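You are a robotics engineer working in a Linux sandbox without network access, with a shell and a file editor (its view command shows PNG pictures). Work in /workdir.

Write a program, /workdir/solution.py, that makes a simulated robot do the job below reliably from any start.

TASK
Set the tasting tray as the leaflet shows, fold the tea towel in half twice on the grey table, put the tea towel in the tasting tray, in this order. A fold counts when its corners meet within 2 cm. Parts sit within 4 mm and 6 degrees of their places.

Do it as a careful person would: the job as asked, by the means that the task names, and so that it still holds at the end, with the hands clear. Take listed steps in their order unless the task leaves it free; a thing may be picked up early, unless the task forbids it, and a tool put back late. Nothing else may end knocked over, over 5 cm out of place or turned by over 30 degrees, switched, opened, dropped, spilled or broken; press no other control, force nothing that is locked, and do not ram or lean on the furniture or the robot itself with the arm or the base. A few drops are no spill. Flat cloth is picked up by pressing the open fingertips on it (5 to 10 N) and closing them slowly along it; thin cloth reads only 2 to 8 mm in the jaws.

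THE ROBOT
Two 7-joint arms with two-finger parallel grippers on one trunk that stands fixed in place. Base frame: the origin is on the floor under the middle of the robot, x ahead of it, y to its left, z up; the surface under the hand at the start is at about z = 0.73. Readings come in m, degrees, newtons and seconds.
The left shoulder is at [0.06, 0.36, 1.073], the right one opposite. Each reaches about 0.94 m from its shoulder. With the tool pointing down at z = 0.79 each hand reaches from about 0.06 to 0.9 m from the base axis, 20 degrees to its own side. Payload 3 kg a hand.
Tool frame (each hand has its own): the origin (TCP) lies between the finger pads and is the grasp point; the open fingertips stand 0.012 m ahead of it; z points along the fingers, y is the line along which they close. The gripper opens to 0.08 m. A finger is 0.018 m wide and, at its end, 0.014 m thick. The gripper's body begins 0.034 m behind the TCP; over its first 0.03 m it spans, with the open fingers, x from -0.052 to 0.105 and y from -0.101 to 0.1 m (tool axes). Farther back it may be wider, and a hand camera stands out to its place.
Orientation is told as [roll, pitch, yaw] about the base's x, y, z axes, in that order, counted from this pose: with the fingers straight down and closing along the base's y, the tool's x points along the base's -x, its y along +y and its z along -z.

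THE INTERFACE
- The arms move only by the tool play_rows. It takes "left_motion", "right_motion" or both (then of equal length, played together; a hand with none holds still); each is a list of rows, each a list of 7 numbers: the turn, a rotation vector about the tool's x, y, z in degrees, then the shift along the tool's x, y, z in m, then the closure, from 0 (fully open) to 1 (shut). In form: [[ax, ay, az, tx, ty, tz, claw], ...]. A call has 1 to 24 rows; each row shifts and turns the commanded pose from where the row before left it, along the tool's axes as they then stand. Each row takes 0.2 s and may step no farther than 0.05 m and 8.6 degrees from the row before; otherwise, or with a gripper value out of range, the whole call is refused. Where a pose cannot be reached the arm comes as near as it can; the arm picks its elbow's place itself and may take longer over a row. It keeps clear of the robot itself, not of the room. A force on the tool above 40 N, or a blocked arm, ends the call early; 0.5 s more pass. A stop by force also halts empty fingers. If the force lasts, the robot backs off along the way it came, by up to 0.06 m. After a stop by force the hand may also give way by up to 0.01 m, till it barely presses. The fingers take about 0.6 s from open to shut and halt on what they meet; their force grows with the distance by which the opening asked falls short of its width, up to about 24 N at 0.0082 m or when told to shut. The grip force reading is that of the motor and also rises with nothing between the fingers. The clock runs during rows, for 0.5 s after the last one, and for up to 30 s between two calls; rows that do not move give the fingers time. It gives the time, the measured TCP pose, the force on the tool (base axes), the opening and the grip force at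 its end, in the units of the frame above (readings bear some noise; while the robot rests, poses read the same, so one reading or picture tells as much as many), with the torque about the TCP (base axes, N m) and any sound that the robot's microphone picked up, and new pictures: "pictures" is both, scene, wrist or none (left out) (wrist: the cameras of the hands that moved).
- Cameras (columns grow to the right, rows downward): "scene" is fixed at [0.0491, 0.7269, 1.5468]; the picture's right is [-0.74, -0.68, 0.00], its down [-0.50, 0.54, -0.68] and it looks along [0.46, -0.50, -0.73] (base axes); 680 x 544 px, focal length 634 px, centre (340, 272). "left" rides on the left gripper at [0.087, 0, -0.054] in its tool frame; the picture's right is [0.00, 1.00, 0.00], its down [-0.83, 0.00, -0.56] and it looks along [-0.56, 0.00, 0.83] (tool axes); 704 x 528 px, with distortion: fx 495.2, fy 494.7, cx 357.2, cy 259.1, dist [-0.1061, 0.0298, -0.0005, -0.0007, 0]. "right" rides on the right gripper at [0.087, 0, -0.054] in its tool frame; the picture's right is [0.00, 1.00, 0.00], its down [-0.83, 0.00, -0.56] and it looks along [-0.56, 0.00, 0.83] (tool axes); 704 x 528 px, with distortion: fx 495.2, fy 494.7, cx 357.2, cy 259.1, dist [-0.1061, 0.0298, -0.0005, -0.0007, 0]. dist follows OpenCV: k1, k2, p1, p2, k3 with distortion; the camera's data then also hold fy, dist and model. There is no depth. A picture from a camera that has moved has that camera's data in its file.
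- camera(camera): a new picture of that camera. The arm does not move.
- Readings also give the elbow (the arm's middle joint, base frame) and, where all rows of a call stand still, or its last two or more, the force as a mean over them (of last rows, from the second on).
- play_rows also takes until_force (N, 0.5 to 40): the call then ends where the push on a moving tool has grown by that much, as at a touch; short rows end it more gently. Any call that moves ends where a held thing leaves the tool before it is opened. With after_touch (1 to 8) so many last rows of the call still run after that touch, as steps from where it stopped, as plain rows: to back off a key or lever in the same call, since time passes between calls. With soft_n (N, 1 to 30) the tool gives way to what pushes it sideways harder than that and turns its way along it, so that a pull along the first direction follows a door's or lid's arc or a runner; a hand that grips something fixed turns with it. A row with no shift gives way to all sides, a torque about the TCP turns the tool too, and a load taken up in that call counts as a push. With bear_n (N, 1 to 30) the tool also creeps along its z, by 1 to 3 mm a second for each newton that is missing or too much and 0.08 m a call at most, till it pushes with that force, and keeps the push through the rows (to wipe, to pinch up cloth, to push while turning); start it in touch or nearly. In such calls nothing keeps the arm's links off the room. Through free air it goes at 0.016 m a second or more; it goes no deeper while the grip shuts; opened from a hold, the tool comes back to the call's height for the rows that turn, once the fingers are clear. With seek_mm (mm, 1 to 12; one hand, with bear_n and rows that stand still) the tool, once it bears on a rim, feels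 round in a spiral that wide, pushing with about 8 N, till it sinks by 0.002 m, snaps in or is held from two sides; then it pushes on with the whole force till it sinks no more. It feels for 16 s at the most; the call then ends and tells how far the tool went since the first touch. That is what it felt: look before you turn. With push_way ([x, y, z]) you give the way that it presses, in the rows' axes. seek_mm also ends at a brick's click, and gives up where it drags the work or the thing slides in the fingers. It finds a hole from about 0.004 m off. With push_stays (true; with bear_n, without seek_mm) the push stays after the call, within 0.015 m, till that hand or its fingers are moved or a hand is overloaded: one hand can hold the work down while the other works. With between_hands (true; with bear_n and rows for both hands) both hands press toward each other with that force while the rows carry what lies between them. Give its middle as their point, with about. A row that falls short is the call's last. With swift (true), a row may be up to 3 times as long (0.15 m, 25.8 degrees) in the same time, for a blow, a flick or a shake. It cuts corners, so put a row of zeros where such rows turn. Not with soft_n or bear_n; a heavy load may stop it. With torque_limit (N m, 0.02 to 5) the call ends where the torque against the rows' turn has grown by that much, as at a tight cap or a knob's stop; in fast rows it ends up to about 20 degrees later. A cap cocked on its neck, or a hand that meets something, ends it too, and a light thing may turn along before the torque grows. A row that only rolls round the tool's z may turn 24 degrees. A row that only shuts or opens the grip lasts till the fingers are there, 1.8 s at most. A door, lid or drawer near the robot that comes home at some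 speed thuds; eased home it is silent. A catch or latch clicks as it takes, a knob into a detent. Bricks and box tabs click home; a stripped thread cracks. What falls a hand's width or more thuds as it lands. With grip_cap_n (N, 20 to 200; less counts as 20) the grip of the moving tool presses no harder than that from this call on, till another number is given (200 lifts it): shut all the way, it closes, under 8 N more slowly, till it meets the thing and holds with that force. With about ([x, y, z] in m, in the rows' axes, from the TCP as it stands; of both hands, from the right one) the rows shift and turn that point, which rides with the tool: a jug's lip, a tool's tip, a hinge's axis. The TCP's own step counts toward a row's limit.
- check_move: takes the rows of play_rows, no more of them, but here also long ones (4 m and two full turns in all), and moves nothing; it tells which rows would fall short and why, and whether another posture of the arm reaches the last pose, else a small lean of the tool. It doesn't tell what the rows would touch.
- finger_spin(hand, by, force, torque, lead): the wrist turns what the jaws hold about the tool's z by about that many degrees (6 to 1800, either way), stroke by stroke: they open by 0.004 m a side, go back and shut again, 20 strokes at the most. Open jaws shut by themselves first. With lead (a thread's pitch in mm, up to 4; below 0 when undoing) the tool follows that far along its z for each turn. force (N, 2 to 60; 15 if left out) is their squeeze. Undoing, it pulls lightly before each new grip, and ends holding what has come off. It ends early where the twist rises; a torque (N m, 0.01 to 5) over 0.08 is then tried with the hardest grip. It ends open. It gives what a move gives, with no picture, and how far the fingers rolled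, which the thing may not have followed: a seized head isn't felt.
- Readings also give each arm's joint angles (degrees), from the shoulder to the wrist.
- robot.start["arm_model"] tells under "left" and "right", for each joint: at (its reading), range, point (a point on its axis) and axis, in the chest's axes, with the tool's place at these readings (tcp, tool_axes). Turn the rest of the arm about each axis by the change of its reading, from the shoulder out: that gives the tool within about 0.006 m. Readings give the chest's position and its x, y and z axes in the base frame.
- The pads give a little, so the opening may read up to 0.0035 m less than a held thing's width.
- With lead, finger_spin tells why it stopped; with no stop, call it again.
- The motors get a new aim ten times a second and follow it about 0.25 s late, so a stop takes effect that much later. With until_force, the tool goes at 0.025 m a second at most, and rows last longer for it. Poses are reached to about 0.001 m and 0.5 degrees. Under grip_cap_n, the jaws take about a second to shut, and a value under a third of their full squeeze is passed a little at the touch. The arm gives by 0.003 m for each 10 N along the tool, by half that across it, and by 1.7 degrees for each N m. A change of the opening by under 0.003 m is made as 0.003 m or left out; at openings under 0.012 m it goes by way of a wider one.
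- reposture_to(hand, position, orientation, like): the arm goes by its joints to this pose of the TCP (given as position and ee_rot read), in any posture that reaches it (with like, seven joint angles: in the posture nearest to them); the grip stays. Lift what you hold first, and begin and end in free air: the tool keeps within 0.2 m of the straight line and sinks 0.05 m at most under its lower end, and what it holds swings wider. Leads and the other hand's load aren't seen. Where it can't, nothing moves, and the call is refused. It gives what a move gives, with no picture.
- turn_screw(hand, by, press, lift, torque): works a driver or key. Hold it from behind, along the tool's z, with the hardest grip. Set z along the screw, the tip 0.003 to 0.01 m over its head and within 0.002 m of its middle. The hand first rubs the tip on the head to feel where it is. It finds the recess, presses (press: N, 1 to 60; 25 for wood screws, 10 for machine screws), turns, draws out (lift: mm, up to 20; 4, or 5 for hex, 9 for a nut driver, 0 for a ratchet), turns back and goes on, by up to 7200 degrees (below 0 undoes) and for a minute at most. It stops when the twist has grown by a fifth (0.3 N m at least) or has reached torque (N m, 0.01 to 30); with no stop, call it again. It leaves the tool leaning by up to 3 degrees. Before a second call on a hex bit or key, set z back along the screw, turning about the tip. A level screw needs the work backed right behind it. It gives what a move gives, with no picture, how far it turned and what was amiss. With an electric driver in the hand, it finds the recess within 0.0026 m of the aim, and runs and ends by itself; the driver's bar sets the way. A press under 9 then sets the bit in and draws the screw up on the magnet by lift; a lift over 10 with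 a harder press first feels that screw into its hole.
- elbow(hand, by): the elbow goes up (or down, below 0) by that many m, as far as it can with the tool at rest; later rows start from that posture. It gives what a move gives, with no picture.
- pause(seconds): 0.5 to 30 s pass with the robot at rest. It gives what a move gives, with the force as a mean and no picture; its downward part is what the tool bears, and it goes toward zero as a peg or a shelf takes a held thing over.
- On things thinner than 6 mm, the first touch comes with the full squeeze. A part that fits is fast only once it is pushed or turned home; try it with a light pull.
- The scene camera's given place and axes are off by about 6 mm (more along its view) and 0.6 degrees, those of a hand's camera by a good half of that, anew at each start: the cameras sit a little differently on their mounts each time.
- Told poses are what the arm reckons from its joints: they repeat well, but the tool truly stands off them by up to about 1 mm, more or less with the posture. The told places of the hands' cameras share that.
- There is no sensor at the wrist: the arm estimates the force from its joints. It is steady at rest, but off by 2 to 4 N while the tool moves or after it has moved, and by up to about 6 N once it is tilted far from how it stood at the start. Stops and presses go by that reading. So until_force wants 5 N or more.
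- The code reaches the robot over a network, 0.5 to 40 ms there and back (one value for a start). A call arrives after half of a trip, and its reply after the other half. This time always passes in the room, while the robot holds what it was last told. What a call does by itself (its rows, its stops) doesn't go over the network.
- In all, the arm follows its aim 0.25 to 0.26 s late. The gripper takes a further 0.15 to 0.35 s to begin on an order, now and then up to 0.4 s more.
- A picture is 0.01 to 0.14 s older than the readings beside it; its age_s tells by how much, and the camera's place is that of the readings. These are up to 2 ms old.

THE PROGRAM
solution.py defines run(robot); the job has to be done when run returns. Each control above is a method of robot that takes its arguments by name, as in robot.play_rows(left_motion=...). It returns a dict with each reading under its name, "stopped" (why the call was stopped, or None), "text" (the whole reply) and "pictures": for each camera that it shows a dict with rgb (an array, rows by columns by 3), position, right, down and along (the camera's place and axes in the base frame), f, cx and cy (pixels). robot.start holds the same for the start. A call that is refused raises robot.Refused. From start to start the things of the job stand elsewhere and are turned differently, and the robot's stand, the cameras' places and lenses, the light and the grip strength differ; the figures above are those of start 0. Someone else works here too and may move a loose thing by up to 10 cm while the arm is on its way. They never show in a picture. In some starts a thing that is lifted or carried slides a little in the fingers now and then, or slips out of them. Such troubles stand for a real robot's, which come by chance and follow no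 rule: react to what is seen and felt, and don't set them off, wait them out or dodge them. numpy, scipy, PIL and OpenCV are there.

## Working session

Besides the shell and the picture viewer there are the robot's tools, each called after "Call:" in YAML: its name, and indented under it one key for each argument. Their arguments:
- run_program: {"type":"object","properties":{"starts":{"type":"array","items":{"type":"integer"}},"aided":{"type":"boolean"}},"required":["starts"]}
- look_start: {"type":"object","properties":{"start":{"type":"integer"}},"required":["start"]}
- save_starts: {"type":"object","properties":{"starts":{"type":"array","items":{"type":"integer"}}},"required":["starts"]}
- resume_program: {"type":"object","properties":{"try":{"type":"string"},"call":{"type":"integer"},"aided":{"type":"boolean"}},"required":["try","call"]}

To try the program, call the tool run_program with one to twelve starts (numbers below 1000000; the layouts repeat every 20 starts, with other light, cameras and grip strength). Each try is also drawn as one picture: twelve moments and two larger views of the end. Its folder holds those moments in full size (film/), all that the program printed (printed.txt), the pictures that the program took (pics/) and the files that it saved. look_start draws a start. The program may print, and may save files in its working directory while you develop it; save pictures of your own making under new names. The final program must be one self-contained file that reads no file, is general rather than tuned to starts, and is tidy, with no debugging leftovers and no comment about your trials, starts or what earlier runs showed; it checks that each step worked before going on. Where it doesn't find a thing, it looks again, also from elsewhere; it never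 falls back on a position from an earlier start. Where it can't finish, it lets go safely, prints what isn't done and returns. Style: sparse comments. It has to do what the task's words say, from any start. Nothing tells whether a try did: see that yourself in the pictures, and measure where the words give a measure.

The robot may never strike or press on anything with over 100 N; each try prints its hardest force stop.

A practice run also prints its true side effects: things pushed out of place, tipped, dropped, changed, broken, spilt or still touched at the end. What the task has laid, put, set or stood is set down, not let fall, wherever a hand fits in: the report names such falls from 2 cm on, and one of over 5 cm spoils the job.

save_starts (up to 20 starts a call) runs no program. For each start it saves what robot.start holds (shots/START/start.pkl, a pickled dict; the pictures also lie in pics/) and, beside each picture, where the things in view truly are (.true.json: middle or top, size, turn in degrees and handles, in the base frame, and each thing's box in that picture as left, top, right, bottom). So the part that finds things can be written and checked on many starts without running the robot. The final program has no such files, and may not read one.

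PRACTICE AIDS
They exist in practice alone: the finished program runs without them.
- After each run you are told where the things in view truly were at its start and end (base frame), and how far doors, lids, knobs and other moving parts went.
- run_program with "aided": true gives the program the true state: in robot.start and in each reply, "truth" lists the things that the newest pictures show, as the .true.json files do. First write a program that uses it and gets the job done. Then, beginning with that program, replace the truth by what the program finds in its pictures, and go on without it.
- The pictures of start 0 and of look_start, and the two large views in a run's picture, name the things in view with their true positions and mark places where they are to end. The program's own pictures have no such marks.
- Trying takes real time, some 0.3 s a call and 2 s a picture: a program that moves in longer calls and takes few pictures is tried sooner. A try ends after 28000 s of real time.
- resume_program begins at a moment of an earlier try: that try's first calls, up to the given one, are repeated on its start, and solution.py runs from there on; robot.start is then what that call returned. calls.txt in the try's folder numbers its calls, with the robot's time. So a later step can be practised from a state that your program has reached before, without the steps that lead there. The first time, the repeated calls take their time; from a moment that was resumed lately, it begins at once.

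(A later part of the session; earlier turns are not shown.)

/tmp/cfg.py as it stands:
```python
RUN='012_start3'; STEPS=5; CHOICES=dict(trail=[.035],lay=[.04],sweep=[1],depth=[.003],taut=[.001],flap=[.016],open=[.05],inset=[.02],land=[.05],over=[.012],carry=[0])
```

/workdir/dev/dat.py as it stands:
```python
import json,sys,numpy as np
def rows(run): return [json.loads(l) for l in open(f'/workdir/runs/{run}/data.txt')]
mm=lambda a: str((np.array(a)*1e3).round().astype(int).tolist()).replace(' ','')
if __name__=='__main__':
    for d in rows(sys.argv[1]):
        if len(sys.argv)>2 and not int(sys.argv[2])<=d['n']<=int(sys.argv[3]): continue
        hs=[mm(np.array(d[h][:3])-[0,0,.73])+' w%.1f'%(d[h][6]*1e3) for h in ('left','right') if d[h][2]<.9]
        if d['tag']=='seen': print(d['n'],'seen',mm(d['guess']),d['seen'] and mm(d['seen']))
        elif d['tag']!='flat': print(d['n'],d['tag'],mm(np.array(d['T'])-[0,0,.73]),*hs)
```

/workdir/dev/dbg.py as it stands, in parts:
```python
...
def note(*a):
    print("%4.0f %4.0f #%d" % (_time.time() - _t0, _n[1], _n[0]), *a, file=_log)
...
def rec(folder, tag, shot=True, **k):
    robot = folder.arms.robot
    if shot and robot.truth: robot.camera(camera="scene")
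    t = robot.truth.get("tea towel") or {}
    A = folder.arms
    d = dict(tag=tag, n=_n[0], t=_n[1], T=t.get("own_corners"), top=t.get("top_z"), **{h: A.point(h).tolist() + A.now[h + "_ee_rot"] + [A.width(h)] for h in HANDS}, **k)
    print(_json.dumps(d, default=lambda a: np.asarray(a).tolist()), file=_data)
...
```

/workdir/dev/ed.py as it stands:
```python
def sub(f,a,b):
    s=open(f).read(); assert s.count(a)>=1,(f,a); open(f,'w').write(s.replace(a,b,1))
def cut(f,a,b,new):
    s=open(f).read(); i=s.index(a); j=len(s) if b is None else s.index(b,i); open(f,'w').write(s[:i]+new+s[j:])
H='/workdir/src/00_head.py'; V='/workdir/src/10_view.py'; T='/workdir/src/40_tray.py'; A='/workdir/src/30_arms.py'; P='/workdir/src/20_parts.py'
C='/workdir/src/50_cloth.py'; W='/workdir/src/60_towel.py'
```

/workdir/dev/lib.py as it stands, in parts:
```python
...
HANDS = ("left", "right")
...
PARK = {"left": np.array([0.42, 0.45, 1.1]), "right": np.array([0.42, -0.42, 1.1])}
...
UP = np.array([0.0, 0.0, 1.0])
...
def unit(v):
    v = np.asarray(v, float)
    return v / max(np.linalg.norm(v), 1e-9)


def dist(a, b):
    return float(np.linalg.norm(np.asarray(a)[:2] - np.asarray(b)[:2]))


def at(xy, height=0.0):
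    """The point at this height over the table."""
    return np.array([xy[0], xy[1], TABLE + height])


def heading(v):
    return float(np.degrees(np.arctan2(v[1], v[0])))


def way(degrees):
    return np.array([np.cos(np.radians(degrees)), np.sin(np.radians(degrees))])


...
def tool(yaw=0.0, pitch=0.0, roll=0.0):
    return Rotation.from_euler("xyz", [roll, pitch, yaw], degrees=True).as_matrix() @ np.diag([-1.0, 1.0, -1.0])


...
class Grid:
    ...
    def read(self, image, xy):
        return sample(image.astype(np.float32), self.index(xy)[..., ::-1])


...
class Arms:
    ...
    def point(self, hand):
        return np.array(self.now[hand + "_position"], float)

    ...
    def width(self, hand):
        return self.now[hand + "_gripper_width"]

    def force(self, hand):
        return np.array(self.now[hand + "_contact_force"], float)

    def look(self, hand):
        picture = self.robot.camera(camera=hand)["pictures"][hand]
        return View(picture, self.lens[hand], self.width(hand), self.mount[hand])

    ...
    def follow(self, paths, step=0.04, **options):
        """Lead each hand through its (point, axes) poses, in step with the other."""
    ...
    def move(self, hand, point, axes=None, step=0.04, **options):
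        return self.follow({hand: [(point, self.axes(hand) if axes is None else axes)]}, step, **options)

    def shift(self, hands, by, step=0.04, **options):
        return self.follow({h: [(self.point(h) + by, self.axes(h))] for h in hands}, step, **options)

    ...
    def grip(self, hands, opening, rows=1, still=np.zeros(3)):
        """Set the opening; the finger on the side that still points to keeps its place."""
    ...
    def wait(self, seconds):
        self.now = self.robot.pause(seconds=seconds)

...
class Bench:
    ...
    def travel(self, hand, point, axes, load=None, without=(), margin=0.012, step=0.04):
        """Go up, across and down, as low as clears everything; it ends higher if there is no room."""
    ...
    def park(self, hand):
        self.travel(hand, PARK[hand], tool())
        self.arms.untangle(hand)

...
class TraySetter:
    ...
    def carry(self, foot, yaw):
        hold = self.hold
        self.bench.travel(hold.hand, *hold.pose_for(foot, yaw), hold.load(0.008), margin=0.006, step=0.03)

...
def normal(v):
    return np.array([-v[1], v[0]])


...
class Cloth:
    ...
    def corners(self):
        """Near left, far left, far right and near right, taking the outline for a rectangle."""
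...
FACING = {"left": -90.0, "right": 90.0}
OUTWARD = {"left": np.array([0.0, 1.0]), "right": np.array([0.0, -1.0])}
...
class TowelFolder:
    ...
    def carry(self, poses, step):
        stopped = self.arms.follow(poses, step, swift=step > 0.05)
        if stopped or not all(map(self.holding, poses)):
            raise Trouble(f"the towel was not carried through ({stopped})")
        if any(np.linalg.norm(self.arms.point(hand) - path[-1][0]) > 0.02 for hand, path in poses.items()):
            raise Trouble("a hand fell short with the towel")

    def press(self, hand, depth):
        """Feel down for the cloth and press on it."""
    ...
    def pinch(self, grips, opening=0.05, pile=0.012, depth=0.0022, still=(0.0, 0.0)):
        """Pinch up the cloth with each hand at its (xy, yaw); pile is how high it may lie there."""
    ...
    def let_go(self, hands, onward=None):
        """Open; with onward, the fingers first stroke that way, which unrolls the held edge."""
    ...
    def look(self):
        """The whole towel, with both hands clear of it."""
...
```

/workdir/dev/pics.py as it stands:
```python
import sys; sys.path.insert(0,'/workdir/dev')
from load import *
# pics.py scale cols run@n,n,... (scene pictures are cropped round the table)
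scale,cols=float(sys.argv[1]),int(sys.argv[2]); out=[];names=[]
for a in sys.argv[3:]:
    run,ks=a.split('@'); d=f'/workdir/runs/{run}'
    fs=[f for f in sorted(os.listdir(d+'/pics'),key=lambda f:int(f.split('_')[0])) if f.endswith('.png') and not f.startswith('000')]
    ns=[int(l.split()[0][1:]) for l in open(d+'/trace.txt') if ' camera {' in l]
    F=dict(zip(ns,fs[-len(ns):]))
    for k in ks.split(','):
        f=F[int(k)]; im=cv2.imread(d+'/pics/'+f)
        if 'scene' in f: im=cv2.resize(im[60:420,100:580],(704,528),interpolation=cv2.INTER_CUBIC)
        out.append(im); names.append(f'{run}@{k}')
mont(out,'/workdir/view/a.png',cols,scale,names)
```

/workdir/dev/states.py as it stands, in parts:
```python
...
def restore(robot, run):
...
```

```bash
cd /workdir; python3 dev/pics.py 0.62 3 047_start3@68,70,72,73,74,76,81,84,87 2>&1 | tail -3; grep -n 'camera {' runs/047_start3/trace.txt | tail -5 | cut -c1-80; sed -n '78,90p' runs/047_start3/trace.txt | cut -c1-330
```

```text
    f=F[int(k)]; im=cv2.imread(d+'/pics/'+f)
      ~^^^^^^^^
KeyError: 87
73:#73 596.4 camera {'camera': 'left'} 
74:#74 596.4 camera {'camera': 'right'} 
76:#76 600.5 camera {'camera': 'scene'} 
81:#81 604.8 camera {'camera': 'scene'} 
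84:#84 608.3 camera {'camera': 'scene'} 
#78 602.7 play_rows L[1 [-0. -0.  3.] c1.00] p[0.6599 0.1233 0.7459] r[ 0.4 -0.1  5.9] f[-1.9 -0.7  7.4] w0.0026 g10 {} 
#79 604.1 play_rows R[5 [ 0.  -0.1 18.2] c1.00] p[0.4141 0.0978 0.7462] r[ 0.2 -0.1  5.9] f[ 0.3 -0.5  2.7] w0.0023 g34 {'until_force': 8} stopped in row 4 (right hand): the force on the tool changed by as much as was asked; the commanded pose now lies on the row's line, as far along as the tool got
#80 604.8 play_rows R[1 [ 0. -0.  3.] c1.00] p[0.4139 0.0978 0.7456] r[ 0.2 -0.2  5.9] f[-0.3 -1.4  7.1] w0.0023 g34 {} 
#81 604.8 camera {'camera': 'scene'} 
#82 607.6 play_rows L[11 [ -0.1 -25.2  -0.1] c0.34] p[0.6621 0.0985 0.7461] r[ 0.2 -0.1  5.9] f[ 1.3 -0.3  2.2] w0.0528 g0 R[11 [ -0.  -25.3  -0.1] c0.34] p[0.4162 0.0738 0.7454] r[ 0.1 -0.4  6. ] f[-0.3  3.5  6.2] w0.0528 g0 {} 
#83 608.3 play_rows L[1 [0. 0. 0.] c0.34] p[0.662  0.0986 0.7461] r[ 0.2 -0.1  5.9] f[ 1.6 -0.4  2.3] w0.0528 g0 R[1 [0. 0. 0.] c0.34] p[0.4163 0.0737 0.7454] r[ 0.1 -0.4  5.9] f[-1.   3.5  6.3] w0.0528 g0 {} 
#84 608.3 camera {'camera': 'scene'} 
#85 609.9 play_rows L[5 [ -0.1   0.2 -70. ] c0.34] p[0.6622 0.0979 0.8153] r[0.3 0.  5.8] f[ 0.3 -0.3  1.3] w0.0528 g0 R[5 [ -0.5   0.1 -70. ] c0.34] p[0.4165 0.0718 0.8125] r[ 0.2 -0.4  5.9] f[-0.1  1.3 -2. ] w0.0535 g0 {} 
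```

```bash
cd /workdir; python3 dev/pics.py 0.62 3 047_start3@68,70,72,73,74,76,81,84
```

```text
(no output)
```

View /workdir/view/a.png

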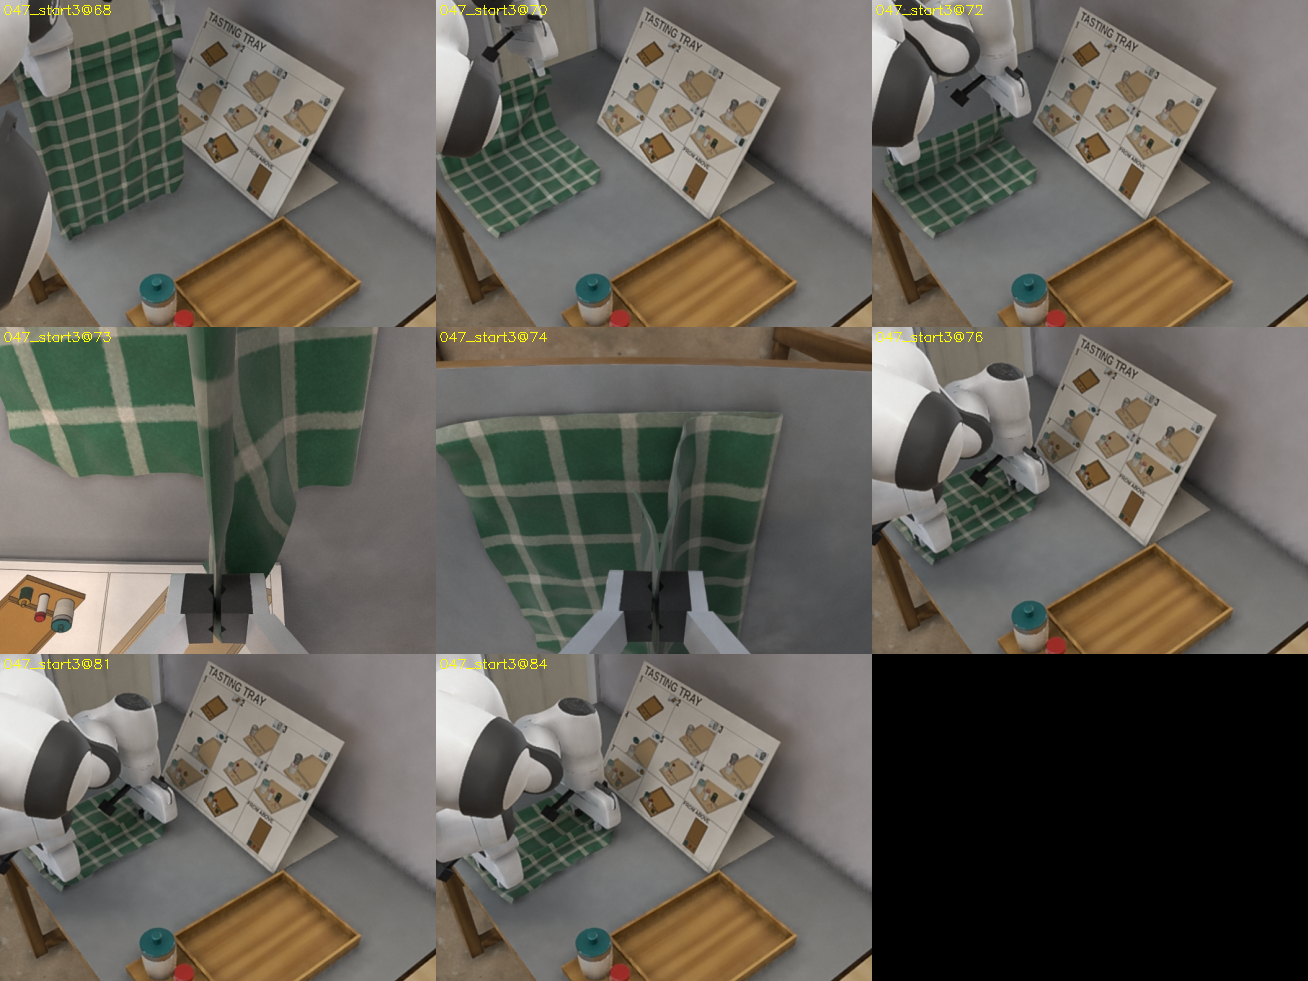

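```bash
cd /workdir; python3 dev/dat.py 044_start3 | head -24; ls runs/047_start3/pics | sed -n '1,40p' | tr '\n' ' '; ls runs/047_start3/film
```

```text
6 look [[356,329,7],[621,321,19],[672,-99,6],[392,-110,16]]
14 look [[379,320,7],[645,318,19],[695,-101,7],[416,-109,16]]
22 look [[379,320,7],[661,335,15],[695,-101,7],[416,-109,16]]
33 held [[383,311,8],[668,318,15],[696,-85,6],[415,-95,16]] [657,118,34] w2.6 [413,108,32] w2.6
36 hung [[408,-131,34],[676,-135,39],[697,-179,46],[420,-174,39]]
38 laid [[397,-64,1],[675,-50,1],[698,-66,6],[416,-68,20]] [666,141,20] w2.6 [418,139,20] w2.6
44 look [[397,-64,1],[675,-50,1],[698,-66,6],[416,-68,20]]
55 held [[418,-58,1],[643,-51,1],[659,-69,8],[441,-63,20]] [546,134,35] w5.3 [544,-48,33] w4.3
57 hung [[666,-54,36],[659,-44,63],[685,-66,53],[641,-64,59]]
59 laid [[589,-47,6],[571,-43,3],[582,-66,10],[546,-60,1]] [464,136,20] w5.3 [465,-48,23] w4.3
349_left.json 349_left.png 350_left.json 350_left.png 351_right.json 351_right.png 353_left.json 353_left.png 355_left.json 355_left.png 363_left.json 363_left.png 380_scene.json 380_scene.png 387_left.json 387_left.png 396_left.json 396_left.png 404_left.json 404_left.png 417_scene.json 417_scene.png 420_scene.json 420_scene.png 422_scene.json 422_scene.png 424_scene.json 424_scene.png 425_left.json 425_left.png 426_right.json 426_right.png 428_scene.json 428_scene.png 433_scene.json 433_scene.png 436_scene.json 436_scene.png 00_476s.png
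01_502s.png
02_524s.png
03_554s.png
04_583s.png
05_585s.png
06_593s.png
07_596s.png
08_601s.png
09_605s.png
10_608s.png
11_610s.png
```

```bash
cd /workdir; cp -r src bak/src_047
cat > dev/xm.py <<'E'
def m_pinch(f, ends, yaws, opening, inset, depth=.0025):
    hands = list(ends); mid = np.mean(list(ends.values()), axis=0)
    f.pinch({h: (ends[h] + inset * unit(mid - ends[h]), yaws[h]) for h in hands}, opening, depth=depth)
    rec(f, "held")
    return dist(*(f.arms.point(h) for h in hands)) / 2
def run(robot):
    b = restore(robot, RUN); f = TowelFolder(b); A = f.arms
    c = f.look().corners(); rec(f, "look", False, corners=c)
    t = heading(c[1] + c[2] - c[0] - c[3])
    s = m_pinch(f, {"left": (c[1] + c[2]) / 2, "right": (c[0] + c[3]) / 2}, {"left": t, "right": t}, OPEN1, INSET1) + .001
    def pose(x, y, z, rock=0.0, splay=20):
        R = Rotation.from_euler("y", rock, degrees=True).as_matrix()
        return {h: [(at((x, y), z) + R @ [sg * s, 0, 0], R @ tool(0, 0, -splay * sg))] for h, sg in (("left", 1), ("right", -1))}
    f.carry(pose(.54, .1, .3), .02); rec(f, "hung")
    A.wait(4); rec(f, "waited")
    for r in (25, -25, 12, -6, 0):
        f.carry(pose(.54, .1, .3, r), .03); A.wait(.5)
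        if abs(r) in (25, 0): rec(f, "rock%d" % r)
    f.carry(pose(.54, -.02, .235), .02); A.wait(1); rec(f, "ready")
    f.carry(pose(.54, .1, .17), .03); rec(f, "touch")
    f.carry(pose(.54, .27, .04, 0, 0), .03); f.carry(pose(.54, .30, .02, 0, 0), .02); rec(f, "laid")
    f.let_go(list(HANDS), np.array([0, 1.0]))
    f.place = np.array([.54, .19]); f.folds = 1
    c = f.look().corners(); rec(f, "look", corners=c)
    t = heading(c[1] + c[2] - c[0] - c[3])
    s = m_pinch(f, {"left": (c[0] + c[1]) / 2, "right": (c[2] + c[3]) / 2}, {"left": t - 90, "right": t + 90}, OPEN2, INSET2, .003) + .001
    def pose(x, y, z, rock=0.0):
        R = Rotation.from_euler("x", rock, degrees=True).as_matrix()
        return {h: [(at((x, y), z) + R @ [0, sg * s, 0], R @ tool(FACING[h]))] for h, sg in (("left", 1), ("right", -1))}
    f.carry(pose(.54, .1, .2), .02); rec(f, "hung")
    for r in (25, -25, 12, -6, 0):
        f.carry(pose(.54, .1, .2, r), .03); A.wait(.5)
    rec(f, "rocked")
    f.carry(pose(f.near - .03, .05, .2), .03); A.wait(.5)
    f.carry(pose(f.near - .025, .05, .07), .02); rec(f, "ready")
    f.carry(pose(f.near + .06, .05, .035), .02); rec(f, "edge")
    f.carry(pose(f.near + .2, .05, .022), .02); rec(f, "laid")
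    f.let_go(list(HANDS), np.array([1.0, 0]))
    f.place = np.array([f.near + .12, .05]); f.folds = 2
    c = f.look().corners(); rec(f, "look", corners=c)
E
cat > rx <<'E'
#!/bin/bash
# rx FILE [python]: build a resume experiment
cd /workdir; echo "RUN='012_start3'; $2" > /tmp/cfg.py; ./mk dev/dbg.py dev/states.py $1 /tmp/cfg.py
E
chmod +x rx; ./rx dev/xm.py 'OPEN1=.05; INSET1=.029; OPEN2=.07; INSET2=.03'
```

```text
(no output)
```

Call:
resume_program:
  try: "039_start3"
  call: 303
  aided: true

```text
start 3: the program crashed; ended at 488 s after 9 calls; force stops 0; side effects: none; picture: runs/048_start3/film.png
truly, at the start (base frame, m): tasting cup middle [0.478, -0.13, 0.763], turned -100.0 degrees; infuser basket middle [0.587, -0.091, 0.757], turned 41.0 degrees; cup lid middle [0.709, 0.056, 0.743], turned 77.0 degrees; sand timer middle [0.71, -0.126, 0.772], turned -134.0 degrees; leaf caddy middle [0.485, -0.044, 0.753], turned -141.0 degrees; caddy lid middle [0.51, 0.06, 0.742], turned -75.0 degrees; tea towel middle [0.586, 0.281, 0.752], its own corners [[0.465, 0.27, 0.732], [0.576, 0.24, 0.731], [0.716, 0.368, 0.732], [0.685, 0.277, 0.766]], 19% lying open; grey table top [0.68, 0.015, 0.73], turned -90.0 degrees; tasting tray top [0.643, -0.315, 0.736], turned -90.0 degrees; tasting tray middle [0.595, -0.315, 0.744], turned -90.0 degrees; tasting tray leaflet middle [0.868, 0.018, 0.863], turned -90.0 degrees
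truly, at the end (base frame, m): tasting cup middle [0.458, -0.248, 0.769], turned -121.0 degrees; infuser basket middle [0.458, -0.247, 0.787], turned 41.0 degrees; cup lid middle [0.458, -0.246, 0.821], turned 96.0 degrees; sand timer middle [0.458, -0.323, 0.778], turned -55.0 degrees; leaf caddy middle [0.458, -0.388, 0.759], turned 169.0 degrees; caddy lid middle [0.458, -0.388, 0.787], turned -6.0 degrees; tea towel middle [0.511, 0.115, 0.732], its own corners [[0.356, 0.329, 0.737], [0.621, 0.321, 0.749], [0.672, -0.099, 0.736], [0.392, -0.11, 0.746]], 96% lying open; grey table top [0.68, 0.015, 0.73], turned -90.0 degrees; tasting tray top [0.643, -0.315, 0.736], turned -90.0 degrees; tasting tray leaflet middle [0.868, 0.018, 0.863], turned -90.0 degrees; tasting tray middle [0.595, -0.315, 0.744], turned -90.0 degrees
Traceback (most recent call last):
  File "solution.py", line 1761, in run
    s = m_pinch(f, {"left": (c[1] + c[2]) / 2, "right": (c[0] + c[3]) / 2}, {"left": t, "right": t}, OPEN1, INSET1) + .001
        ~~~~~~~^^^^^^^^^^^^^^^^^^^^^^^^^^^^^^^^^^^^^^^^^^^^^^^^^^^^^^^^^^^^^^^^^^^^^^^^^^^^^^^^^^^^^^^^^^^^^^^^^^^^
  File "solution.py", line 1754, in m_pinch
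    f.pinch({h: (ends[h] + inset * unit(mid - ends[h]), yaws[h]) for h in hands}, opening, depth=depth)
    ~~~~~~~^^^^^^^^^^^^^^^^^^^^^^^^^^^^^^^^^^^^^^^^^^^^^^^^^^^^^^^^^^^^^^^^^^^^^^^^^^^^^^^^^^^^^^^^^^^^
  File "solution.py", line 1369, in pinch
    self.bench.travel(hand, at(xy, pile + 0.05), axes, step=0.048)
    ~~~~~~~~~~~~~~~~~^^^^^^^^^^^^^^^^^^^^^^^^^^^^^^^^^^^^^^^^^^^^^
  File "solution.py", line 671, in travel
    raise Trouble(f"the {hand} hand did not arrive ({stopped})")
<run_path>.Trouble: the right hand did not arrive (None)
```

```bash
cd /workdir; python3 dev/dat.py 048_start3
```

```text
6 look [[356,329,7],[621,321,19],[672,-99,6],[392,-110,16]]
```

```bash
cd /workdir; tail -3 runs/048_start3/trace.txt | cut -c1-600
```

```text
#7 482.6 play_rows L[9 [-163.3    6.8  373.9] c0.38] p[0.6225 0.1172 0.793 ] r[-0.3  0.5  1.8] f[-0.4  0.4  0.5] w0.0498 g0 {} 
#8 484.3 play_rows L[2 [-2.1  2.2 33. ] c0.38] p[0.6245 0.1188 0.7595] r[-0.3 -0.2  1.7] f[-0.3 -1.3  2.1] w0.0498 g0 {} 
#9 487.5 play_rows R[13 [  8.6 532.4 308.7] c0.38] p[0.4048 0.0768 0.8121] r[-0.4 -0.3  1.1] f[ 0.3 -0.8  0.1] w0.0495 g0 {}  right hand out of reach, approached as far as the arm can: row 13 (row 13: the arm would meet the other arm; short by 0.041 m and 0.0 degrees)
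```

```bash
cd /workdir; cat > dev/k2.py <<'E'
def run(robot):
    A = Arms(robot)
    A.follow({"left": [(PARK["left"], tool(-90)), (PARK["left"], tool(-180))], "right": [(PARK["right"], tool())]})
    def check(paths):
        rows = {}
        for h, path in paths.items():
            last, rows[h + "_motion"] = A.pose(h), []
            for p, r in path:
                rows[h + "_motion"].append([*Rotation.from_matrix(last[1].T @ r).as_rotvec(degrees=True).tolist(), *((p - last[0]) @ last[1]).tolist(), 1.0])
                last = (p, r)
        return robot.check_move(**rows)
    def tilted(yaw, lean): return Rotation.from_rotvec(np.radians(lean) * np.r_[way(yaw + 90), 0]).as_matrix() @ tool(yaw)
    def pair(x, y, z, gap, turn, lean):
        d = way(turn)
        return {"left": (at([x, y] + gap / 2 * d, z), tilted(turn - 180, -lean)), "right": (at([x, y] - gap / 2 * d, z), tilted(turn, -lean))}
    for turn in (0, 90):
      for gap in (.09, .13, .165, .22):
        for lean in (0, 12, 25):
            s = ""
            for x in (.4, .5, .6):
                for y in (0, .1, .2):
                    t = ""
                    for z in (.014, .3):
                        P = pair(x, y, z, gap, turn, lean)
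                        t = check({h: [(p + [0, .25 * OUTWARD[h][1], .1], r), (p, r)] for h, (p, r) in P.items()})["text"]
                        s += "X" if "other arm" in t else "r" if "short" in t and "row 2" in t else "."
                    s += " "
                s += "| "
            note(turn, "%.3f %2d" % (gap, lean), s)
E
./mk dev/dbg.py dev/k2.py
```

```text
(no output)
```

Call:
run_program:
  starts: [16]
  aided: true

```text
start 16: the program ran to its end; ended at 4 s after 433 calls; force stops 0; side effects: none; picture: runs/049_start16/film.png
truly, at the start (base frame, m): tasting cup middle [0.611, -0.022, 0.763], turned -112.0 degrees; infuser basket middle [0.639, -0.155, 0.757], turned 88.0 degrees; cup lid middle [0.737, -0.21, 0.743], turned 174.0 degrees; sand timer middle [0.731, -0.034, 0.772], turned 45.0 degrees; leaf caddy middle [0.529, -0.06, 0.753], turned -123.0 degrees; caddy lid middle [0.523, -0.197, 0.742], turned 136.0 degrees; tea towel middle [0.662, 0.213, 0.751], its own corners [[0.523, 0.188, 0.748], [0.612, 0.166, 0.731], [0.805, 0.265, 0.731], [0.673, 0.159, 0.755]], 22% lying open; grey table top [0.78, -0.035, 0.73], turned -90.0 degrees; tasting tray top [0.743, -0.365, 0.736], turned -90.0 degrees; tasting tray middle [0.695, -0.365, 0.744], turned -90.0 degrees
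truly, at the end (base frame, m): tasting cup middle [0.611, -0.022, 0.763], turned -112.0 degrees; infuser basket middle [0.639, -0.155, 0.757], turned 88.0 degrees; cup lid middle [0.737, -0.21, 0.743], turned 174.0 degrees; sand timer middle [0.731, -0.034, 0.772], turned 45.0 degrees; leaf caddy middle [0.529, -0.06, 0.753], turned -123.0 degrees; caddy lid middle [0.523, -0.197, 0.742], turned 136.0 degrees; tea towel middle [0.662, 0.213, 0.751], its own corners [[0.523, 0.188, 0.748], [0.612, 0.166, 0.731], [0.805, 0.265, 0.731], [0.673, 0.159, 0.755]], 22% lying open; grey table top [0.78, -0.035, 0.73], turned -90.0 degrees; tasting tray top [0.743, -0.365, 0.736], turned -90.0 degrees; tasting tray middle [0.695, -0.365, 0.744], turned -90.0 degrees
```

```bash
cd /workdir; cut -c13- runs/049*/log.txt
```

```text
 0 0.090  0 X. .X XX | XX XX XX | XX XX XX | 
 0 0.090 12 .. .. .. | .. .. X. | XX XX XX | 
 0 0.090 25 .. .. .. | .. .. .. | .. .. .. | 
 0 0.130  0 .. X. XX | XX XX XX | XX XX XX | 
 0 0.130 12 .. .. .. | .. .. .. | .. .. .. | 
 0 0.130 25 .. .. .. | .. .. .. | .r .. .. | 
 0 0.165  0 .. .. .X | X. .X XX | XX XX XX | 
 0 0.165 12 .. .. .. | .. .. .. | .. .. .. | 
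 0 0.165 25 .. .. .. | .. .. .. | rr .. .. | 
 0 0.220  0 .. .. .. | .. .. .. | .. .. .. | 
 0 0.220 12 .. .. .. | .. .. .. | .. .. .. | 
 0 0.220 25 .. .. .. | .. .. .. | r. .r .. | 
 90 0.090  0 .X .X .X | .. .. .. | .. .. .. | 
 90 0.090 12 X. .. .. | .. .. .. | .. .. .. | 
 90 0.090 25 .. .. .. | .. .. .. | .. .. .. | 
 90 0.130  0 .. .. .. | .. .. .. | .. .. .. | 
 90 0.130 12 .. .. .. | .. .. .. | .. .. .. | 
 90 0.130 25 .. .. .. | .. .. .. | .. .. .. | 
 90 0.165  0 .. .. .. | .. .. .. | .. .. .. | 
 90 0.165 12 .. .. .. | .. .. .. | .. .. .. | 
 90 0.165 25 .. .. .. | .. .. .. | .. .. .. | 
 90 0.220  0 .. .. .. | .. .. .. | .. .. .. | 
 90 0.220 12 .. .. .. | .. .. .. | .. .. .. | 
 90 0.220 25 .. .. .. | .. .. .. | .. .. .. | 
```

```bash
cd /workdir
cat > dev/xm.py <<'E'
def tilted(yaw, lean): return Rotation.from_rotvec(np.radians(lean) * np.r_[way(yaw + 90), 0]).as_matrix() @ tool(yaw)
def pair(xy, z, gap, turn, lean, rock=0.0):
    d = np.r_[way(turn), 0]; R = Rotation.from_rotvec(np.radians(rock) * np.r_[way(turn + 90), 0]).as_matrix()
    return {"left": [(at(xy, z) + R @ d * gap / 2, tilted(turn - 180, -lean))], "right": [(at(xy, z) - R @ d * gap / 2, tilted(turn, -lean))]}
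def m_pinch(f, a, b, opening, inset, lean, depth=.0025):
    A = f.arms; mid = (a + b) / 2; gap = dist(a, b) - 2 * inset; turn = heading(a - b)
    A.opening = dict(left=opening, right=opening)
    A.follow({h: [(np.r_[A.point(h)[:2], 1.05], tool(FACING[h]))] for h in HANDS})
    A.follow(pair(mid, .25, max(gap, .3), turn, lean)); A.follow(pair(mid, .1, gap, turn, lean)); A.follow(pair(mid, .032, gap, turn, lean), .02)
    for h in HANDS: f.press(h, depth)
    A.grip(list(HANDS), 0.0, 3); A.grip(list(HANDS), 0.0)
    A.shift(list(HANDS), .02 * UP, .005); rec(f, "held")
    return mid, dist(*(A.point(h) for h in HANDS)) + .001, turn
def land(f, y, gap, lean, hang, rocking):
    A = f.arms; z = hang + .05
    f.carry(pair((.5, y), z, gap, 90, lean), .03); A.wait(1); rec(f, "hung")
    if rocking:
        for r in rocking:
            f.carry(pair((.5, y), z + gap / 2 * np.sin(np.radians(abs(r))), gap, 90, lean, r), .03); A.wait(.5)
        rec(f, "rocked")
    f.carry(pair((f.near - .03, y), z, gap, 90, lean), .03); A.wait(.5)
    f.carry(pair((f.near - .025, y), hang - .06, gap, 90, lean), .02); rec(f, "ready")
    f.carry(pair((f.near + .03, y), .04, gap, 90, lean), .02)
    f.carry(pair((f.near + hang + .04, y), .022, gap, 90, lean), .02); rec(f, "laid")
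    A.grip(list(HANDS), .02); A.shift(list(HANDS), np.r_[.04, 0, .002], .01); A.shift(list(HANDS), .08 * UP)
    A.follow({h: [(A.point(h) + np.r_[.1 * OUTWARD[h], .1], tool(FACING[h]))] for h in HANDS})
    f.place = np.array([f.near + .04 + hang / 2, y]); f.folds += 1
    c = f.look().corners(); rec(f, "look", corners=c); return c
def run(robot):
    b = restore(robot, RUN); f = TowelFolder(b); A = f.arms
    c = f.look().corners(); rec(f, "look", False, corners=c)
    mid, gap, turn = m_pinch(f, (c[0] + c[1]) / 2, (c[2] + c[3]) / 2, OPEN1, INSET1, 0)
    f.carry(pair(mid, .19, gap, turn, 0), .02)
    c = land(f, .11, gap, 0, .145, ROCK1)
    mid, gap, turn = m_pinch(f, (c[1] + c[2]) / 2, (c[0] + c[3]) / 2, OPEN2, INSET2, 16, .003)
    f.carry(pair(mid, .27, gap, turn, 16), .02)
    land(f, .05, gap, 16, .22, ROCK2)
E
./rx dev/xm.py 'OPEN1=.05; INSET1=.029; OPEN2=.07; INSET2=.025; ROCK1=(20,-20,10,-5,0); ROCK2=(20,-20,10,-5,0)'
```

```text
(no output)
```

Call:
resume_program:
  try: "039_start3"
  call: 303
  aided: true

```text
start 3: the program crashed; ended at 553 s after 53 calls; force stops 0; side effects: tea towel is still touched; picture: runs/050_start3/film.png
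truly, at the start (base frame, m): tasting cup middle [0.478, -0.13, 0.763], turned -100.0 degrees; infuser basket middle [0.587, -0.091, 0.757], turned 41.0 degrees; cup lid middle [0.709, 0.056, 0.743], turned 77.0 degrees; sand timer middle [0.71, -0.126, 0.772], turned -134.0 degrees; leaf caddy middle [0.485, -0.044, 0.753], turned -141.0 degrees; caddy lid middle [0.51, 0.06, 0.742], turned -75.0 degrees; tea towel middle [0.586, 0.281, 0.752], its own corners [[0.465, 0.27, 0.732], [0.576, 0.24, 0.731], [0.716, 0.368, 0.732], [0.685, 0.277, 0.766]], 19% lying open; grey table top [0.68, 0.015, 0.73], turned -90.0 degrees; tasting tray top [0.643, -0.315, 0.736], turned -90.0 degrees; tasting tray middle [0.595, -0.315, 0.744], turned -90.0 degrees; tasting tray leaflet middle [0.868, 0.018, 0.863], turned -90.0 degrees
truly, at the end (base frame, m): tasting cup middle [0.458, -0.248, 0.769], turned -121.0 degrees; infuser basket middle [0.458, -0.247, 0.787], turned 41.0 degrees; cup lid middle [0.458, -0.246, 0.821], turned 96.0 degrees; sand timer middle [0.458, -0.323, 0.778], turned -55.0 degrees; leaf caddy middle [0.458, -0.388, 0.759], turned 169.0 degrees; caddy lid middle [0.458, -0.388, 0.787], turned -6.0 degrees; tea towel middle [0.487, 0.109, 0.732], its own corners [[0.425, 0.333, 0.74], [0.424, 0.326, 0.731], [0.423, -0.115, 0.731], [0.433, -0.111, 0.749]], 50% lying open; grey table top [0.68, 0.015, 0.73], turned -90.0 degrees; tasting tray top [0.643, -0.315, 0.736], turned -90.0 degrees; tasting tray leaflet middle [0.868, 0.018, 0.863], turned -90.0 degrees; tasting tray middle [0.595, -0.315, 0.744], turned -90.0 degrees
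Traceback (most recent call last):
  File "solution.py", line 1786, in run
    mid, gap, turn = m_pinch(f, (c[1] + c[2]) / 2, (c[0] + c[3]) / 2, OPEN2, INSET2, 16, .003)
                     ~~~~~~~^^^^^^^^^^^^^^^^^^^^^^^^^^^^^^^^^^^^^^^^^^^^^^^^^^^^^^^^^^^^^^^^^^
  File "solution.py", line 1761, in m_pinch
    for h in HANDS: f.press(h, depth)
                    ~~~~~~~^^^^^^^^^^
  File "solution.py", line 1359, in press
    raise Trouble("the fingers did not reach the towel")
<run_path>.Trouble: the fingers did not reach the towel
```

```bash
cd /workdir; python3 dev/dat.py 050_start3
```

```text
6 look [[356,329,7],[621,321,19],[672,-99,6],[392,-110,16]]
18 held [[373,329,8],[608,319,19],[655,-101,7],[412,-113,16]] [498,306,33] w2.3 [526,-75,32] w2.6
22 hung [[484,331,58],[523,309,68],[518,-115,51],[482,-113,60]]
33 rocked [[483,329,58],[522,311,66],[520,-113,51],[483,-113,59]]
37 ready [[328,330,-53],[365,310,-43],[362,-114,-59],[327,-113,-51]] [342,302,85] w2.3 [342,-82,85] w2.6
40 laid [[426,333,10],[424,326,1],[423,-115,1],[433,-111,19]] [551,302,22] w2.3 [552,-81,22] w2.6
48 look [[425,333,10],[424,326,1],[423,-115,1],[433,-111,19]]
```

```bash
cd /workdir; tail -5 runs/050_start3/trace.txt | cut -c1-520; tail -1 runs/050_start3/data.txt | python3 -c "import json,sys; print(json.loads(sys.stdin.read())['corners'])"
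```

```text
#49 543.1 play_rows L[12 [-30.3   7.9 104. ] c0.12] p[0.5486 0.1101 1.0502] r[  0.1   0.  -89.9] f[-0.8 -1.2  0.2] w0.0700 g0 R[12 [ 0.   0.  49.9] c0.12] p[ 0.4202 -0.4197  1.0495] r[ 0.4  0.1 90.3] f[-0.5  0.5 -2.1] w0.0706 g0 {} 
#50 548.5 play_rows L[14 [63.1 68.5 57.1] c0.12] p[0.6441 0.1059 0.9805] r[  0.5 -16.1 178.7] f[ 0.7 -0.3  0.7] w0.0700 g0 R[14 [-300.4  371.7   78.5] c0.12] p[0.345  0.1121 0.9818] r[  0.  -16.2  -1.1] f[ 0.   0.8 -0.4] w0.0706 g0 {} 
#51 550.1 play_rows L[5 [-56.6  -1.1 172.9] c0.12] p[0.5456 0.1091 0.8336] r[ -0.2 -15.9 179.2] f[ 0.4 -1.   0.6] w0.0700 g0 R[5 [-55.7  -0.8 174.1] c0.12] p[0.4475 0.109  0.8285] r[  0.1 -15.9  -0.7] f[-0.4 -0.9 -2.9] w0.0706 g0 {}  left hand out of reach, approached as far as the arm can: row 5 (row 5: the arm would meet the other arm; short by 0.006 m and 0.0 degrees)
#52 551.5 play_rows L[4 [16.2  1.2 69.8] c0.12] p[0.5422 0.1085 0.7625] r[ -0.1 -15.9 179.3] f[ 1.2 -0.1  0.4] w0.0700 g0 R[4 [18.9  0.5 63.8] c0.12] p[0.4466 0.1109 0.7632] r[  0.2 -16.   -0.7] f[ 0.2 -0.3  0.2] w0.0706 g0 {} 
#53 553.3 play_rows L[8 [ 7.8  0.  27.4] c0.12] p[0.5418 0.1085 0.7484] r[ -0.2 -15.9 179.2] f[ 1.  -1.1  0. ] w0.0700 g0 {'until_force': 8}  left hand out of reach, approached as far as the arm can: row 5 (row 5: the arm would meet the other arm; short by 0.004 m and 0.0 degrees)
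[[0.4213408245781554, 0.33253781285365813], [0.5678719602553348, 0.3268155557647036], [0.5659917767867451, -0.11138263268763349], [0.4222938240114267, -0.11271132549461056]]
```

```bash
cd /workdir; python3 - <<'E'
exec(open('dev/ed.py').read())
X='dev/xm.py'
sub(X,'''    return {"left": [(at(xy, z) + R @ d * gap / 2, tilted(turn - 180, -lean))], "right": [(at(xy, z) - R @ d * gap / 2, tilted(turn, -lean))]}''',
'''    if gap < .02: return {"right": [(at(xy, z), tool(turn))]}
    return {"left": [(at(xy, z) + R @ d * gap / 2, tilted(turn - 180, -lean))], "right": [(at(xy, z) - R @ d * gap / 2, tilted(turn, -lean * 1.7))]}''')
sub(X,'''    A.grip(list(HANDS), .02); A.shift(list(HANDS), np.r_[.04, 0, .002], .01); A.shift(list(HANDS), .08 * UP)
    A.follow({h: [(A.point(h) + np.r_[.1 * OUTWARD[h], .1], tool(FACING[h]))] for h in HANDS})''','''    hs = list(HANDS) if gap > .02 else ["right"]
    A.grip(hs, .02); A.shift(hs, np.r_[.04, 0, .002], .01); A.shift(hs, .08 * UP)
    A.follow({h: [(A.point(h) + np.r_[.1 * OUTWARD[h], .1], tool(FACING[h]))] for h in hs})''')
sub(X,"hang + .04, y), .022","hang + .025, y), .022")
sub(X,"c = land(f, .11, gap","c = land(f, .05, gap")
cut(X,"    mid, gap, turn = m_pinch(f, (c[1] + c[2]) / 2",None,'''    if INSET2:
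        mid, gap, turn = m_pinch(f, (c[1] + c[2]) / 2, (c[0] + c[3]) / 2, OPEN2, INSET2, 16, .003)
    else:
        b.park("left"); mid, gap, turn = c.mean(0), 0, heading(c[1] + c[2] - c[0] - c[3])
        f.pinch({"right": (mid, turn)}, OPEN2, depth=.003); rec(f, "held")
    f.carry(pair(mid, .27, gap, turn, 16), .02)
    land(f, .05, gap, 16, .22, ROCK2)
''')
E
./rx dev/xm.py 'OPEN1=.05; INSET1=.029; OPEN2=.07; INSET2=.025; ROCK1=(); ROCK2=()'
```

```text
(no output)
```

Call:
resume_program:
  try: "039_start3"
  call: 303
  aided: true

```text
start 3: the program ran to its end; ended at 583 s after 68 calls; force stops 0; side effects: none; picture: runs/051_start3/film.png
truly, at the start (base frame, m): tasting cup middle [0.478, -0.13, 0.763], turned -100.0 degrees; infuser basket middle [0.587, -0.091, 0.757], turned 41.0 degrees; cup lid middle [0.709, 0.056, 0.743], turned 77.0 degrees; sand timer middle [0.71, -0.126, 0.772], turned -134.0 degrees; leaf caddy middle [0.485, -0.044, 0.753], turned -141.0 degrees; caddy lid middle [0.51, 0.06, 0.742], turned -75.0 degrees; tea towel middle [0.586, 0.281, 0.752], its own corners [[0.465, 0.27, 0.732], [0.576, 0.24, 0.731], [0.716, 0.368, 0.732], [0.685, 0.277, 0.766]], 19% lying open; grey table top [0.68, 0.015, 0.73], turned -90.0 degrees; tasting tray top [0.643, -0.315, 0.736], turned -90.0 degrees; tasting tray middle [0.595, -0.315, 0.744], turned -90.0 degrees; tasting tray leaflet middle [0.868, 0.018, 0.863], turned -90.0 degrees
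truly, at the end (base frame, m): tasting cup middle [0.466, -0.261, 0.772], turned -132.0 degrees; infuser basket middle [0.48, -0.272, 0.778], turned 47.0 degrees; cup lid middle [0.506, -0.29, 0.79], turned 71.0 degrees; sand timer middle [0.458, -0.323, 0.778], turned -55.0 degrees; leaf caddy middle [0.458, -0.388, 0.759], turned 169.0 degrees; caddy lid middle [0.458, -0.388, 0.787], turned -6.0 degrees; tea towel middle [0.544, 0.054, 0.734], its own corners [[0.435, -0.004, 0.745], [0.435, -0.004, 0.732], [0.412, 0.024, 0.736], [0.433, -0.002, 0.731]], 27% lying open; grey table top [0.68, 0.015, 0.73], turned -90.0 degrees; tasting tray top [0.643, -0.315, 0.736], turned -90.0 degrees; tasting tray leaflet middle [0.868, 0.018, 0.863], turned -90.0 degrees; tasting tray middle [0.595, -0.315, 0.744], turned -90.0 degrees
```

```bash
cd /workdir; python3 dev/dat.py 051_start3; ./rx dev/xm.py 'OPEN1=.05; INSET1=.029; OPEN2=.07; INSET2=0; ROCK1=(); ROCK2=()'
```

```text
6 look [[356,329,7],[621,321,19],[672,-99,6],[392,-110,16]]
18 held [[372,328,9],[609,319,19],[655,-100,8],[413,-114,16]] [498,307,33] w2.3 [526,-74,31] w2.3
22 hung [[487,270,58],[526,248,69],[520,-175,51],[480,-173,61]]
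26 ready [[326,269,-53],[367,248,-41],[362,-176,-59],[321,-174,-50]] [341,240,85] w2.3 [340,-141,85] w2.3
29 laid [[410,272,10],[410,265,1],[409,-176,1],[418,-171,19]] [537,242,21] w2.3 [536,-141,22] w2.3
37 look [[409,272,10],[410,265,1],[409,-176,1],[418,-171,19]]
49 held [[408,242,10],[408,237,1],[410,-152,1],[409,-137,18]] [527,48,36] w5.0 [432,48,33] w3.0
53 hung [[483,-18,61],[512,-8,64],[496,17,37],[517,-10,61]]
57 ready [[323,-17,-49],[351,-5,-45],[353,25,-74],[370,23,-31]] [342,98,160] w4.6 [341,1,159] w3.0
60 laid [[420,-13,13],[422,-12,2],[404,18,6],[426,-7,1]] [613,98,26] w4.0 [612,2,25] w3.0
68 look [[435,-4,15],[435,-4,2],[412,24,6],[433,-2,1]]
```

Call:
resume_program:
  try: "039_start3"
  call: 303
  aided: true

```text
start 3: the program ran to its end; ended at 571 s after 65 calls; force stops 0; side effects: none; picture: runs/052_start3/film.png
truly, at the start (base frame, m): tasting cup middle [0.478, -0.13, 0.763], turned -100.0 degrees; infuser basket middle [0.587, -0.091, 0.757], turned 41.0 degrees; cup lid middle [0.709, 0.056, 0.743], turned 77.0 degrees; sand timer middle [0.71, -0.126, 0.772], turned -134.0 degrees; leaf caddy middle [0.485, -0.044, 0.753], turned -141.0 degrees; caddy lid middle [0.51, 0.06, 0.742], turned -75.0 degrees; tea towel middle [0.586, 0.281, 0.752], its own corners [[0.465, 0.27, 0.732], [0.576, 0.24, 0.731], [0.716, 0.368, 0.732], [0.685, 0.277, 0.766]], 19% lying open; grey table top [0.68, 0.015, 0.73], turned -90.0 degrees; tasting tray top [0.643, -0.315, 0.736], turned -90.0 degrees; tasting tray middle [0.595, -0.315, 0.744], turned -90.0 degrees; tasting tray leaflet middle [0.868, 0.018, 0.863], turned -90.0 degrees
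truly, at the end (base frame, m): tasting cup middle [0.471, -0.25, 0.773], turned -134.0 degrees; infuser basket middle [0.487, -0.257, 0.779], turned 28.0 degrees; cup lid middle [0.516, -0.27, 0.792], turned 62.0 degrees; sand timer middle [0.458, -0.323, 0.778], turned -55.0 degrees; leaf caddy middle [0.458, -0.388, 0.759], turned 169.0 degrees; caddy lid middle [0.458, -0.388, 0.787], turned -6.0 degrees; tea towel middle [0.526, 0.041, 0.734], its own corners [[0.42, -0.027, 0.742], [0.421, -0.023, 0.732], [0.394, 0.001, 0.734], [0.421, -0.018, 0.731]], 27% lying open; grey table top [0.68, 0.015, 0.73], turned -90.0 degrees; tasting tray top [0.643, -0.315, 0.736], turned -90.0 degrees; tasting tray leaflet middle [0.868, 0.018, 0.863], turned -90.0 degrees; tasting tray middle [0.595, -0.315, 0.744], turned -90.0 degrees
```

```bash
cd /workdir; python3 dev/dat.py 052_start3
```

```text
6 look [[356,329,7],[621,321,19],[672,-99,6],[392,-110,16]]
18 held [[373,329,8],[609,319,19],[656,-101,7],[414,-113,16]] [498,306,34] w2.0 [526,-74,31] w2.0
22 hung [[487,270,56],[527,247,68],[519,-176,51],[483,-173,60]]
26 ready [[328,270,-53],[367,248,-42],[359,-176,-58],[321,-173,-49]] [342,241,85] w2.0 [341,-141,85] w2.0
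29 laid [[411,272,9],[409,265,1],[409,-177,1],[416,-171,19]] [537,240,22] w2.0 [536,-141,22] w2.0
37 look [[411,272,9],[409,265,1],[409,-177,1],[416,-171,19]]
46 held [[415,245,10],[413,239,1],[415,-156,1],[420,-146,18]] [480,47,31] w3.0
50 hung [[489,-7,56],[517,-5,62],[514,5,27],[532,-2,61]]
54 ready [[323,-3,-54],[356,-1,-48],[360,15,-83],[369,0,-50]] [342,50,160] w3.0
57 laid [[419,-28,12],[420,-24,2],[393,1,4],[420,-18,1]] [612,49,24] w3.0
65 look [[420,-27,12],[421,-23,2],[394,1,4],[421,-18,1]]
```

```bash
cd /workdir
cat > dev/xn.py <<'E'
def run(robot):
    b = restore(robot, RUN); f = TowelFolder(b); A = f.arms
    c = f.look().corners(); rec(f, "look", False, corners=c)
    mid, gap, turn = m_pinch(f, (c[0] + c[1]) / 2, (c[2] + c[3]) / 2, .05, .029, 0)
    f.carry(pair(mid, .19, gap, turn, 0), .02)
    c = land(f, .12, gap, 0, .145, ())
    b.park("left"); turn = heading(c[1] + c[2] - c[0] - c[3]); d = way(turn)
    for along, inset, opening, depth, rows in TRIALS:
        xy = (c[0] + c[3]) / 2 + inset * d + along * normal(d)
        A.opening["right"] = opening
        b.travel("right", at(xy, .05), tool(turn)); A.move("right", at(xy, .028), tool(turn), .02)
        f.press("right", depth); F = A.force("right")[2]
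        s = A.grip(["right"], 0.0, rows); A.grip(["right"], 0.0); w0 = A.width("right"); F2 = A.force("right")[2]
        A.shift(["right"], .015 * UP, .005)
        note("TRIAL", along, inset, opening, depth, rows, "F", F, F2, "w", w0, A.width("right"), s)
        A.shift(["right"], -.015 * UP, .005); A.grip(["right"], opening, 4); A.shift(["right"], .04 * UP, .02); rec(f, "undone")
E
cat dev/xm.py dev/xn.py > /tmp/x.py; ./rx /tmp/x.py 'TRIALS=[(0,.058,.08,.003,3),(.11,.058,.08,.005,3),(-.11,.058,.08,.007,3),(.055,.029,.08,.003,8),(-.055,.029,.08,.005,3),(.15,.029,.058,.005,3),(-.15,.029,.08,.0015,3),(.014,.029,.08,.005,3),(.096,.072,.08,.005,3)]'
```

```text
(no output)
```

Call:
resume_program:
  try: "039_start3"
  call: 303
  aided: true

```text
start 3: the program ran to its end; ended at 704 s after 137 calls; force stops 0; side effects: none; picture: runs/053_start3/film.png
truly, at the start (base frame, m): tasting cup middle [0.478, -0.13, 0.763], turned -100.0 degrees; infuser basket middle [0.587, -0.091, 0.757], turned 41.0 degrees; cup lid middle [0.709, 0.056, 0.743], turned 77.0 degrees; sand timer middle [0.71, -0.126, 0.772], turned -134.0 degrees; leaf caddy middle [0.485, -0.044, 0.753], turned -141.0 degrees; caddy lid middle [0.51, 0.06, 0.742], turned -75.0 degrees; tea towel middle [0.586, 0.281, 0.752], its own corners [[0.465, 0.27, 0.732], [0.576, 0.24, 0.731], [0.716, 0.368, 0.732], [0.685, 0.277, 0.766]], 19% lying open; grey table top [0.68, 0.015, 0.73], turned -90.0 degrees; tasting tray top [0.643, -0.315, 0.736], turned -90.0 degrees; tasting tray middle [0.595, -0.315, 0.744], turned -90.0 degrees; tasting tray leaflet middle [0.868, 0.018, 0.863], turned -90.0 degrees
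truly, at the end (base frame, m): tasting cup middle [0.458, -0.248, 0.769], turned -121.0 degrees; infuser basket middle [0.458, -0.247, 0.787], turned 41.0 degrees; cup lid middle [0.458, -0.246, 0.821], turned 96.0 degrees; sand timer middle [0.458, -0.323, 0.778], turned -55.0 degrees; leaf caddy middle [0.458, -0.388, 0.759], turned 169.0 degrees; caddy lid middle [0.458, -0.388, 0.787], turned -6.0 degrees; tea towel middle [0.473, 0.132, 0.737], its own corners [[0.422, 0.301, 0.74], [0.436, 0.311, 0.731], [0.405, -0.034, 0.738], [0.42, -0.022, 0.764]], 38% lying open; grey table top [0.68, 0.015, 0.73], turned -90.0 degrees; tasting tray top [0.643, -0.315, 0.736], turned -90.0 degrees; tasting tray leaflet middle [0.868, 0.018, 0.863], turned -90.0 degrees
```

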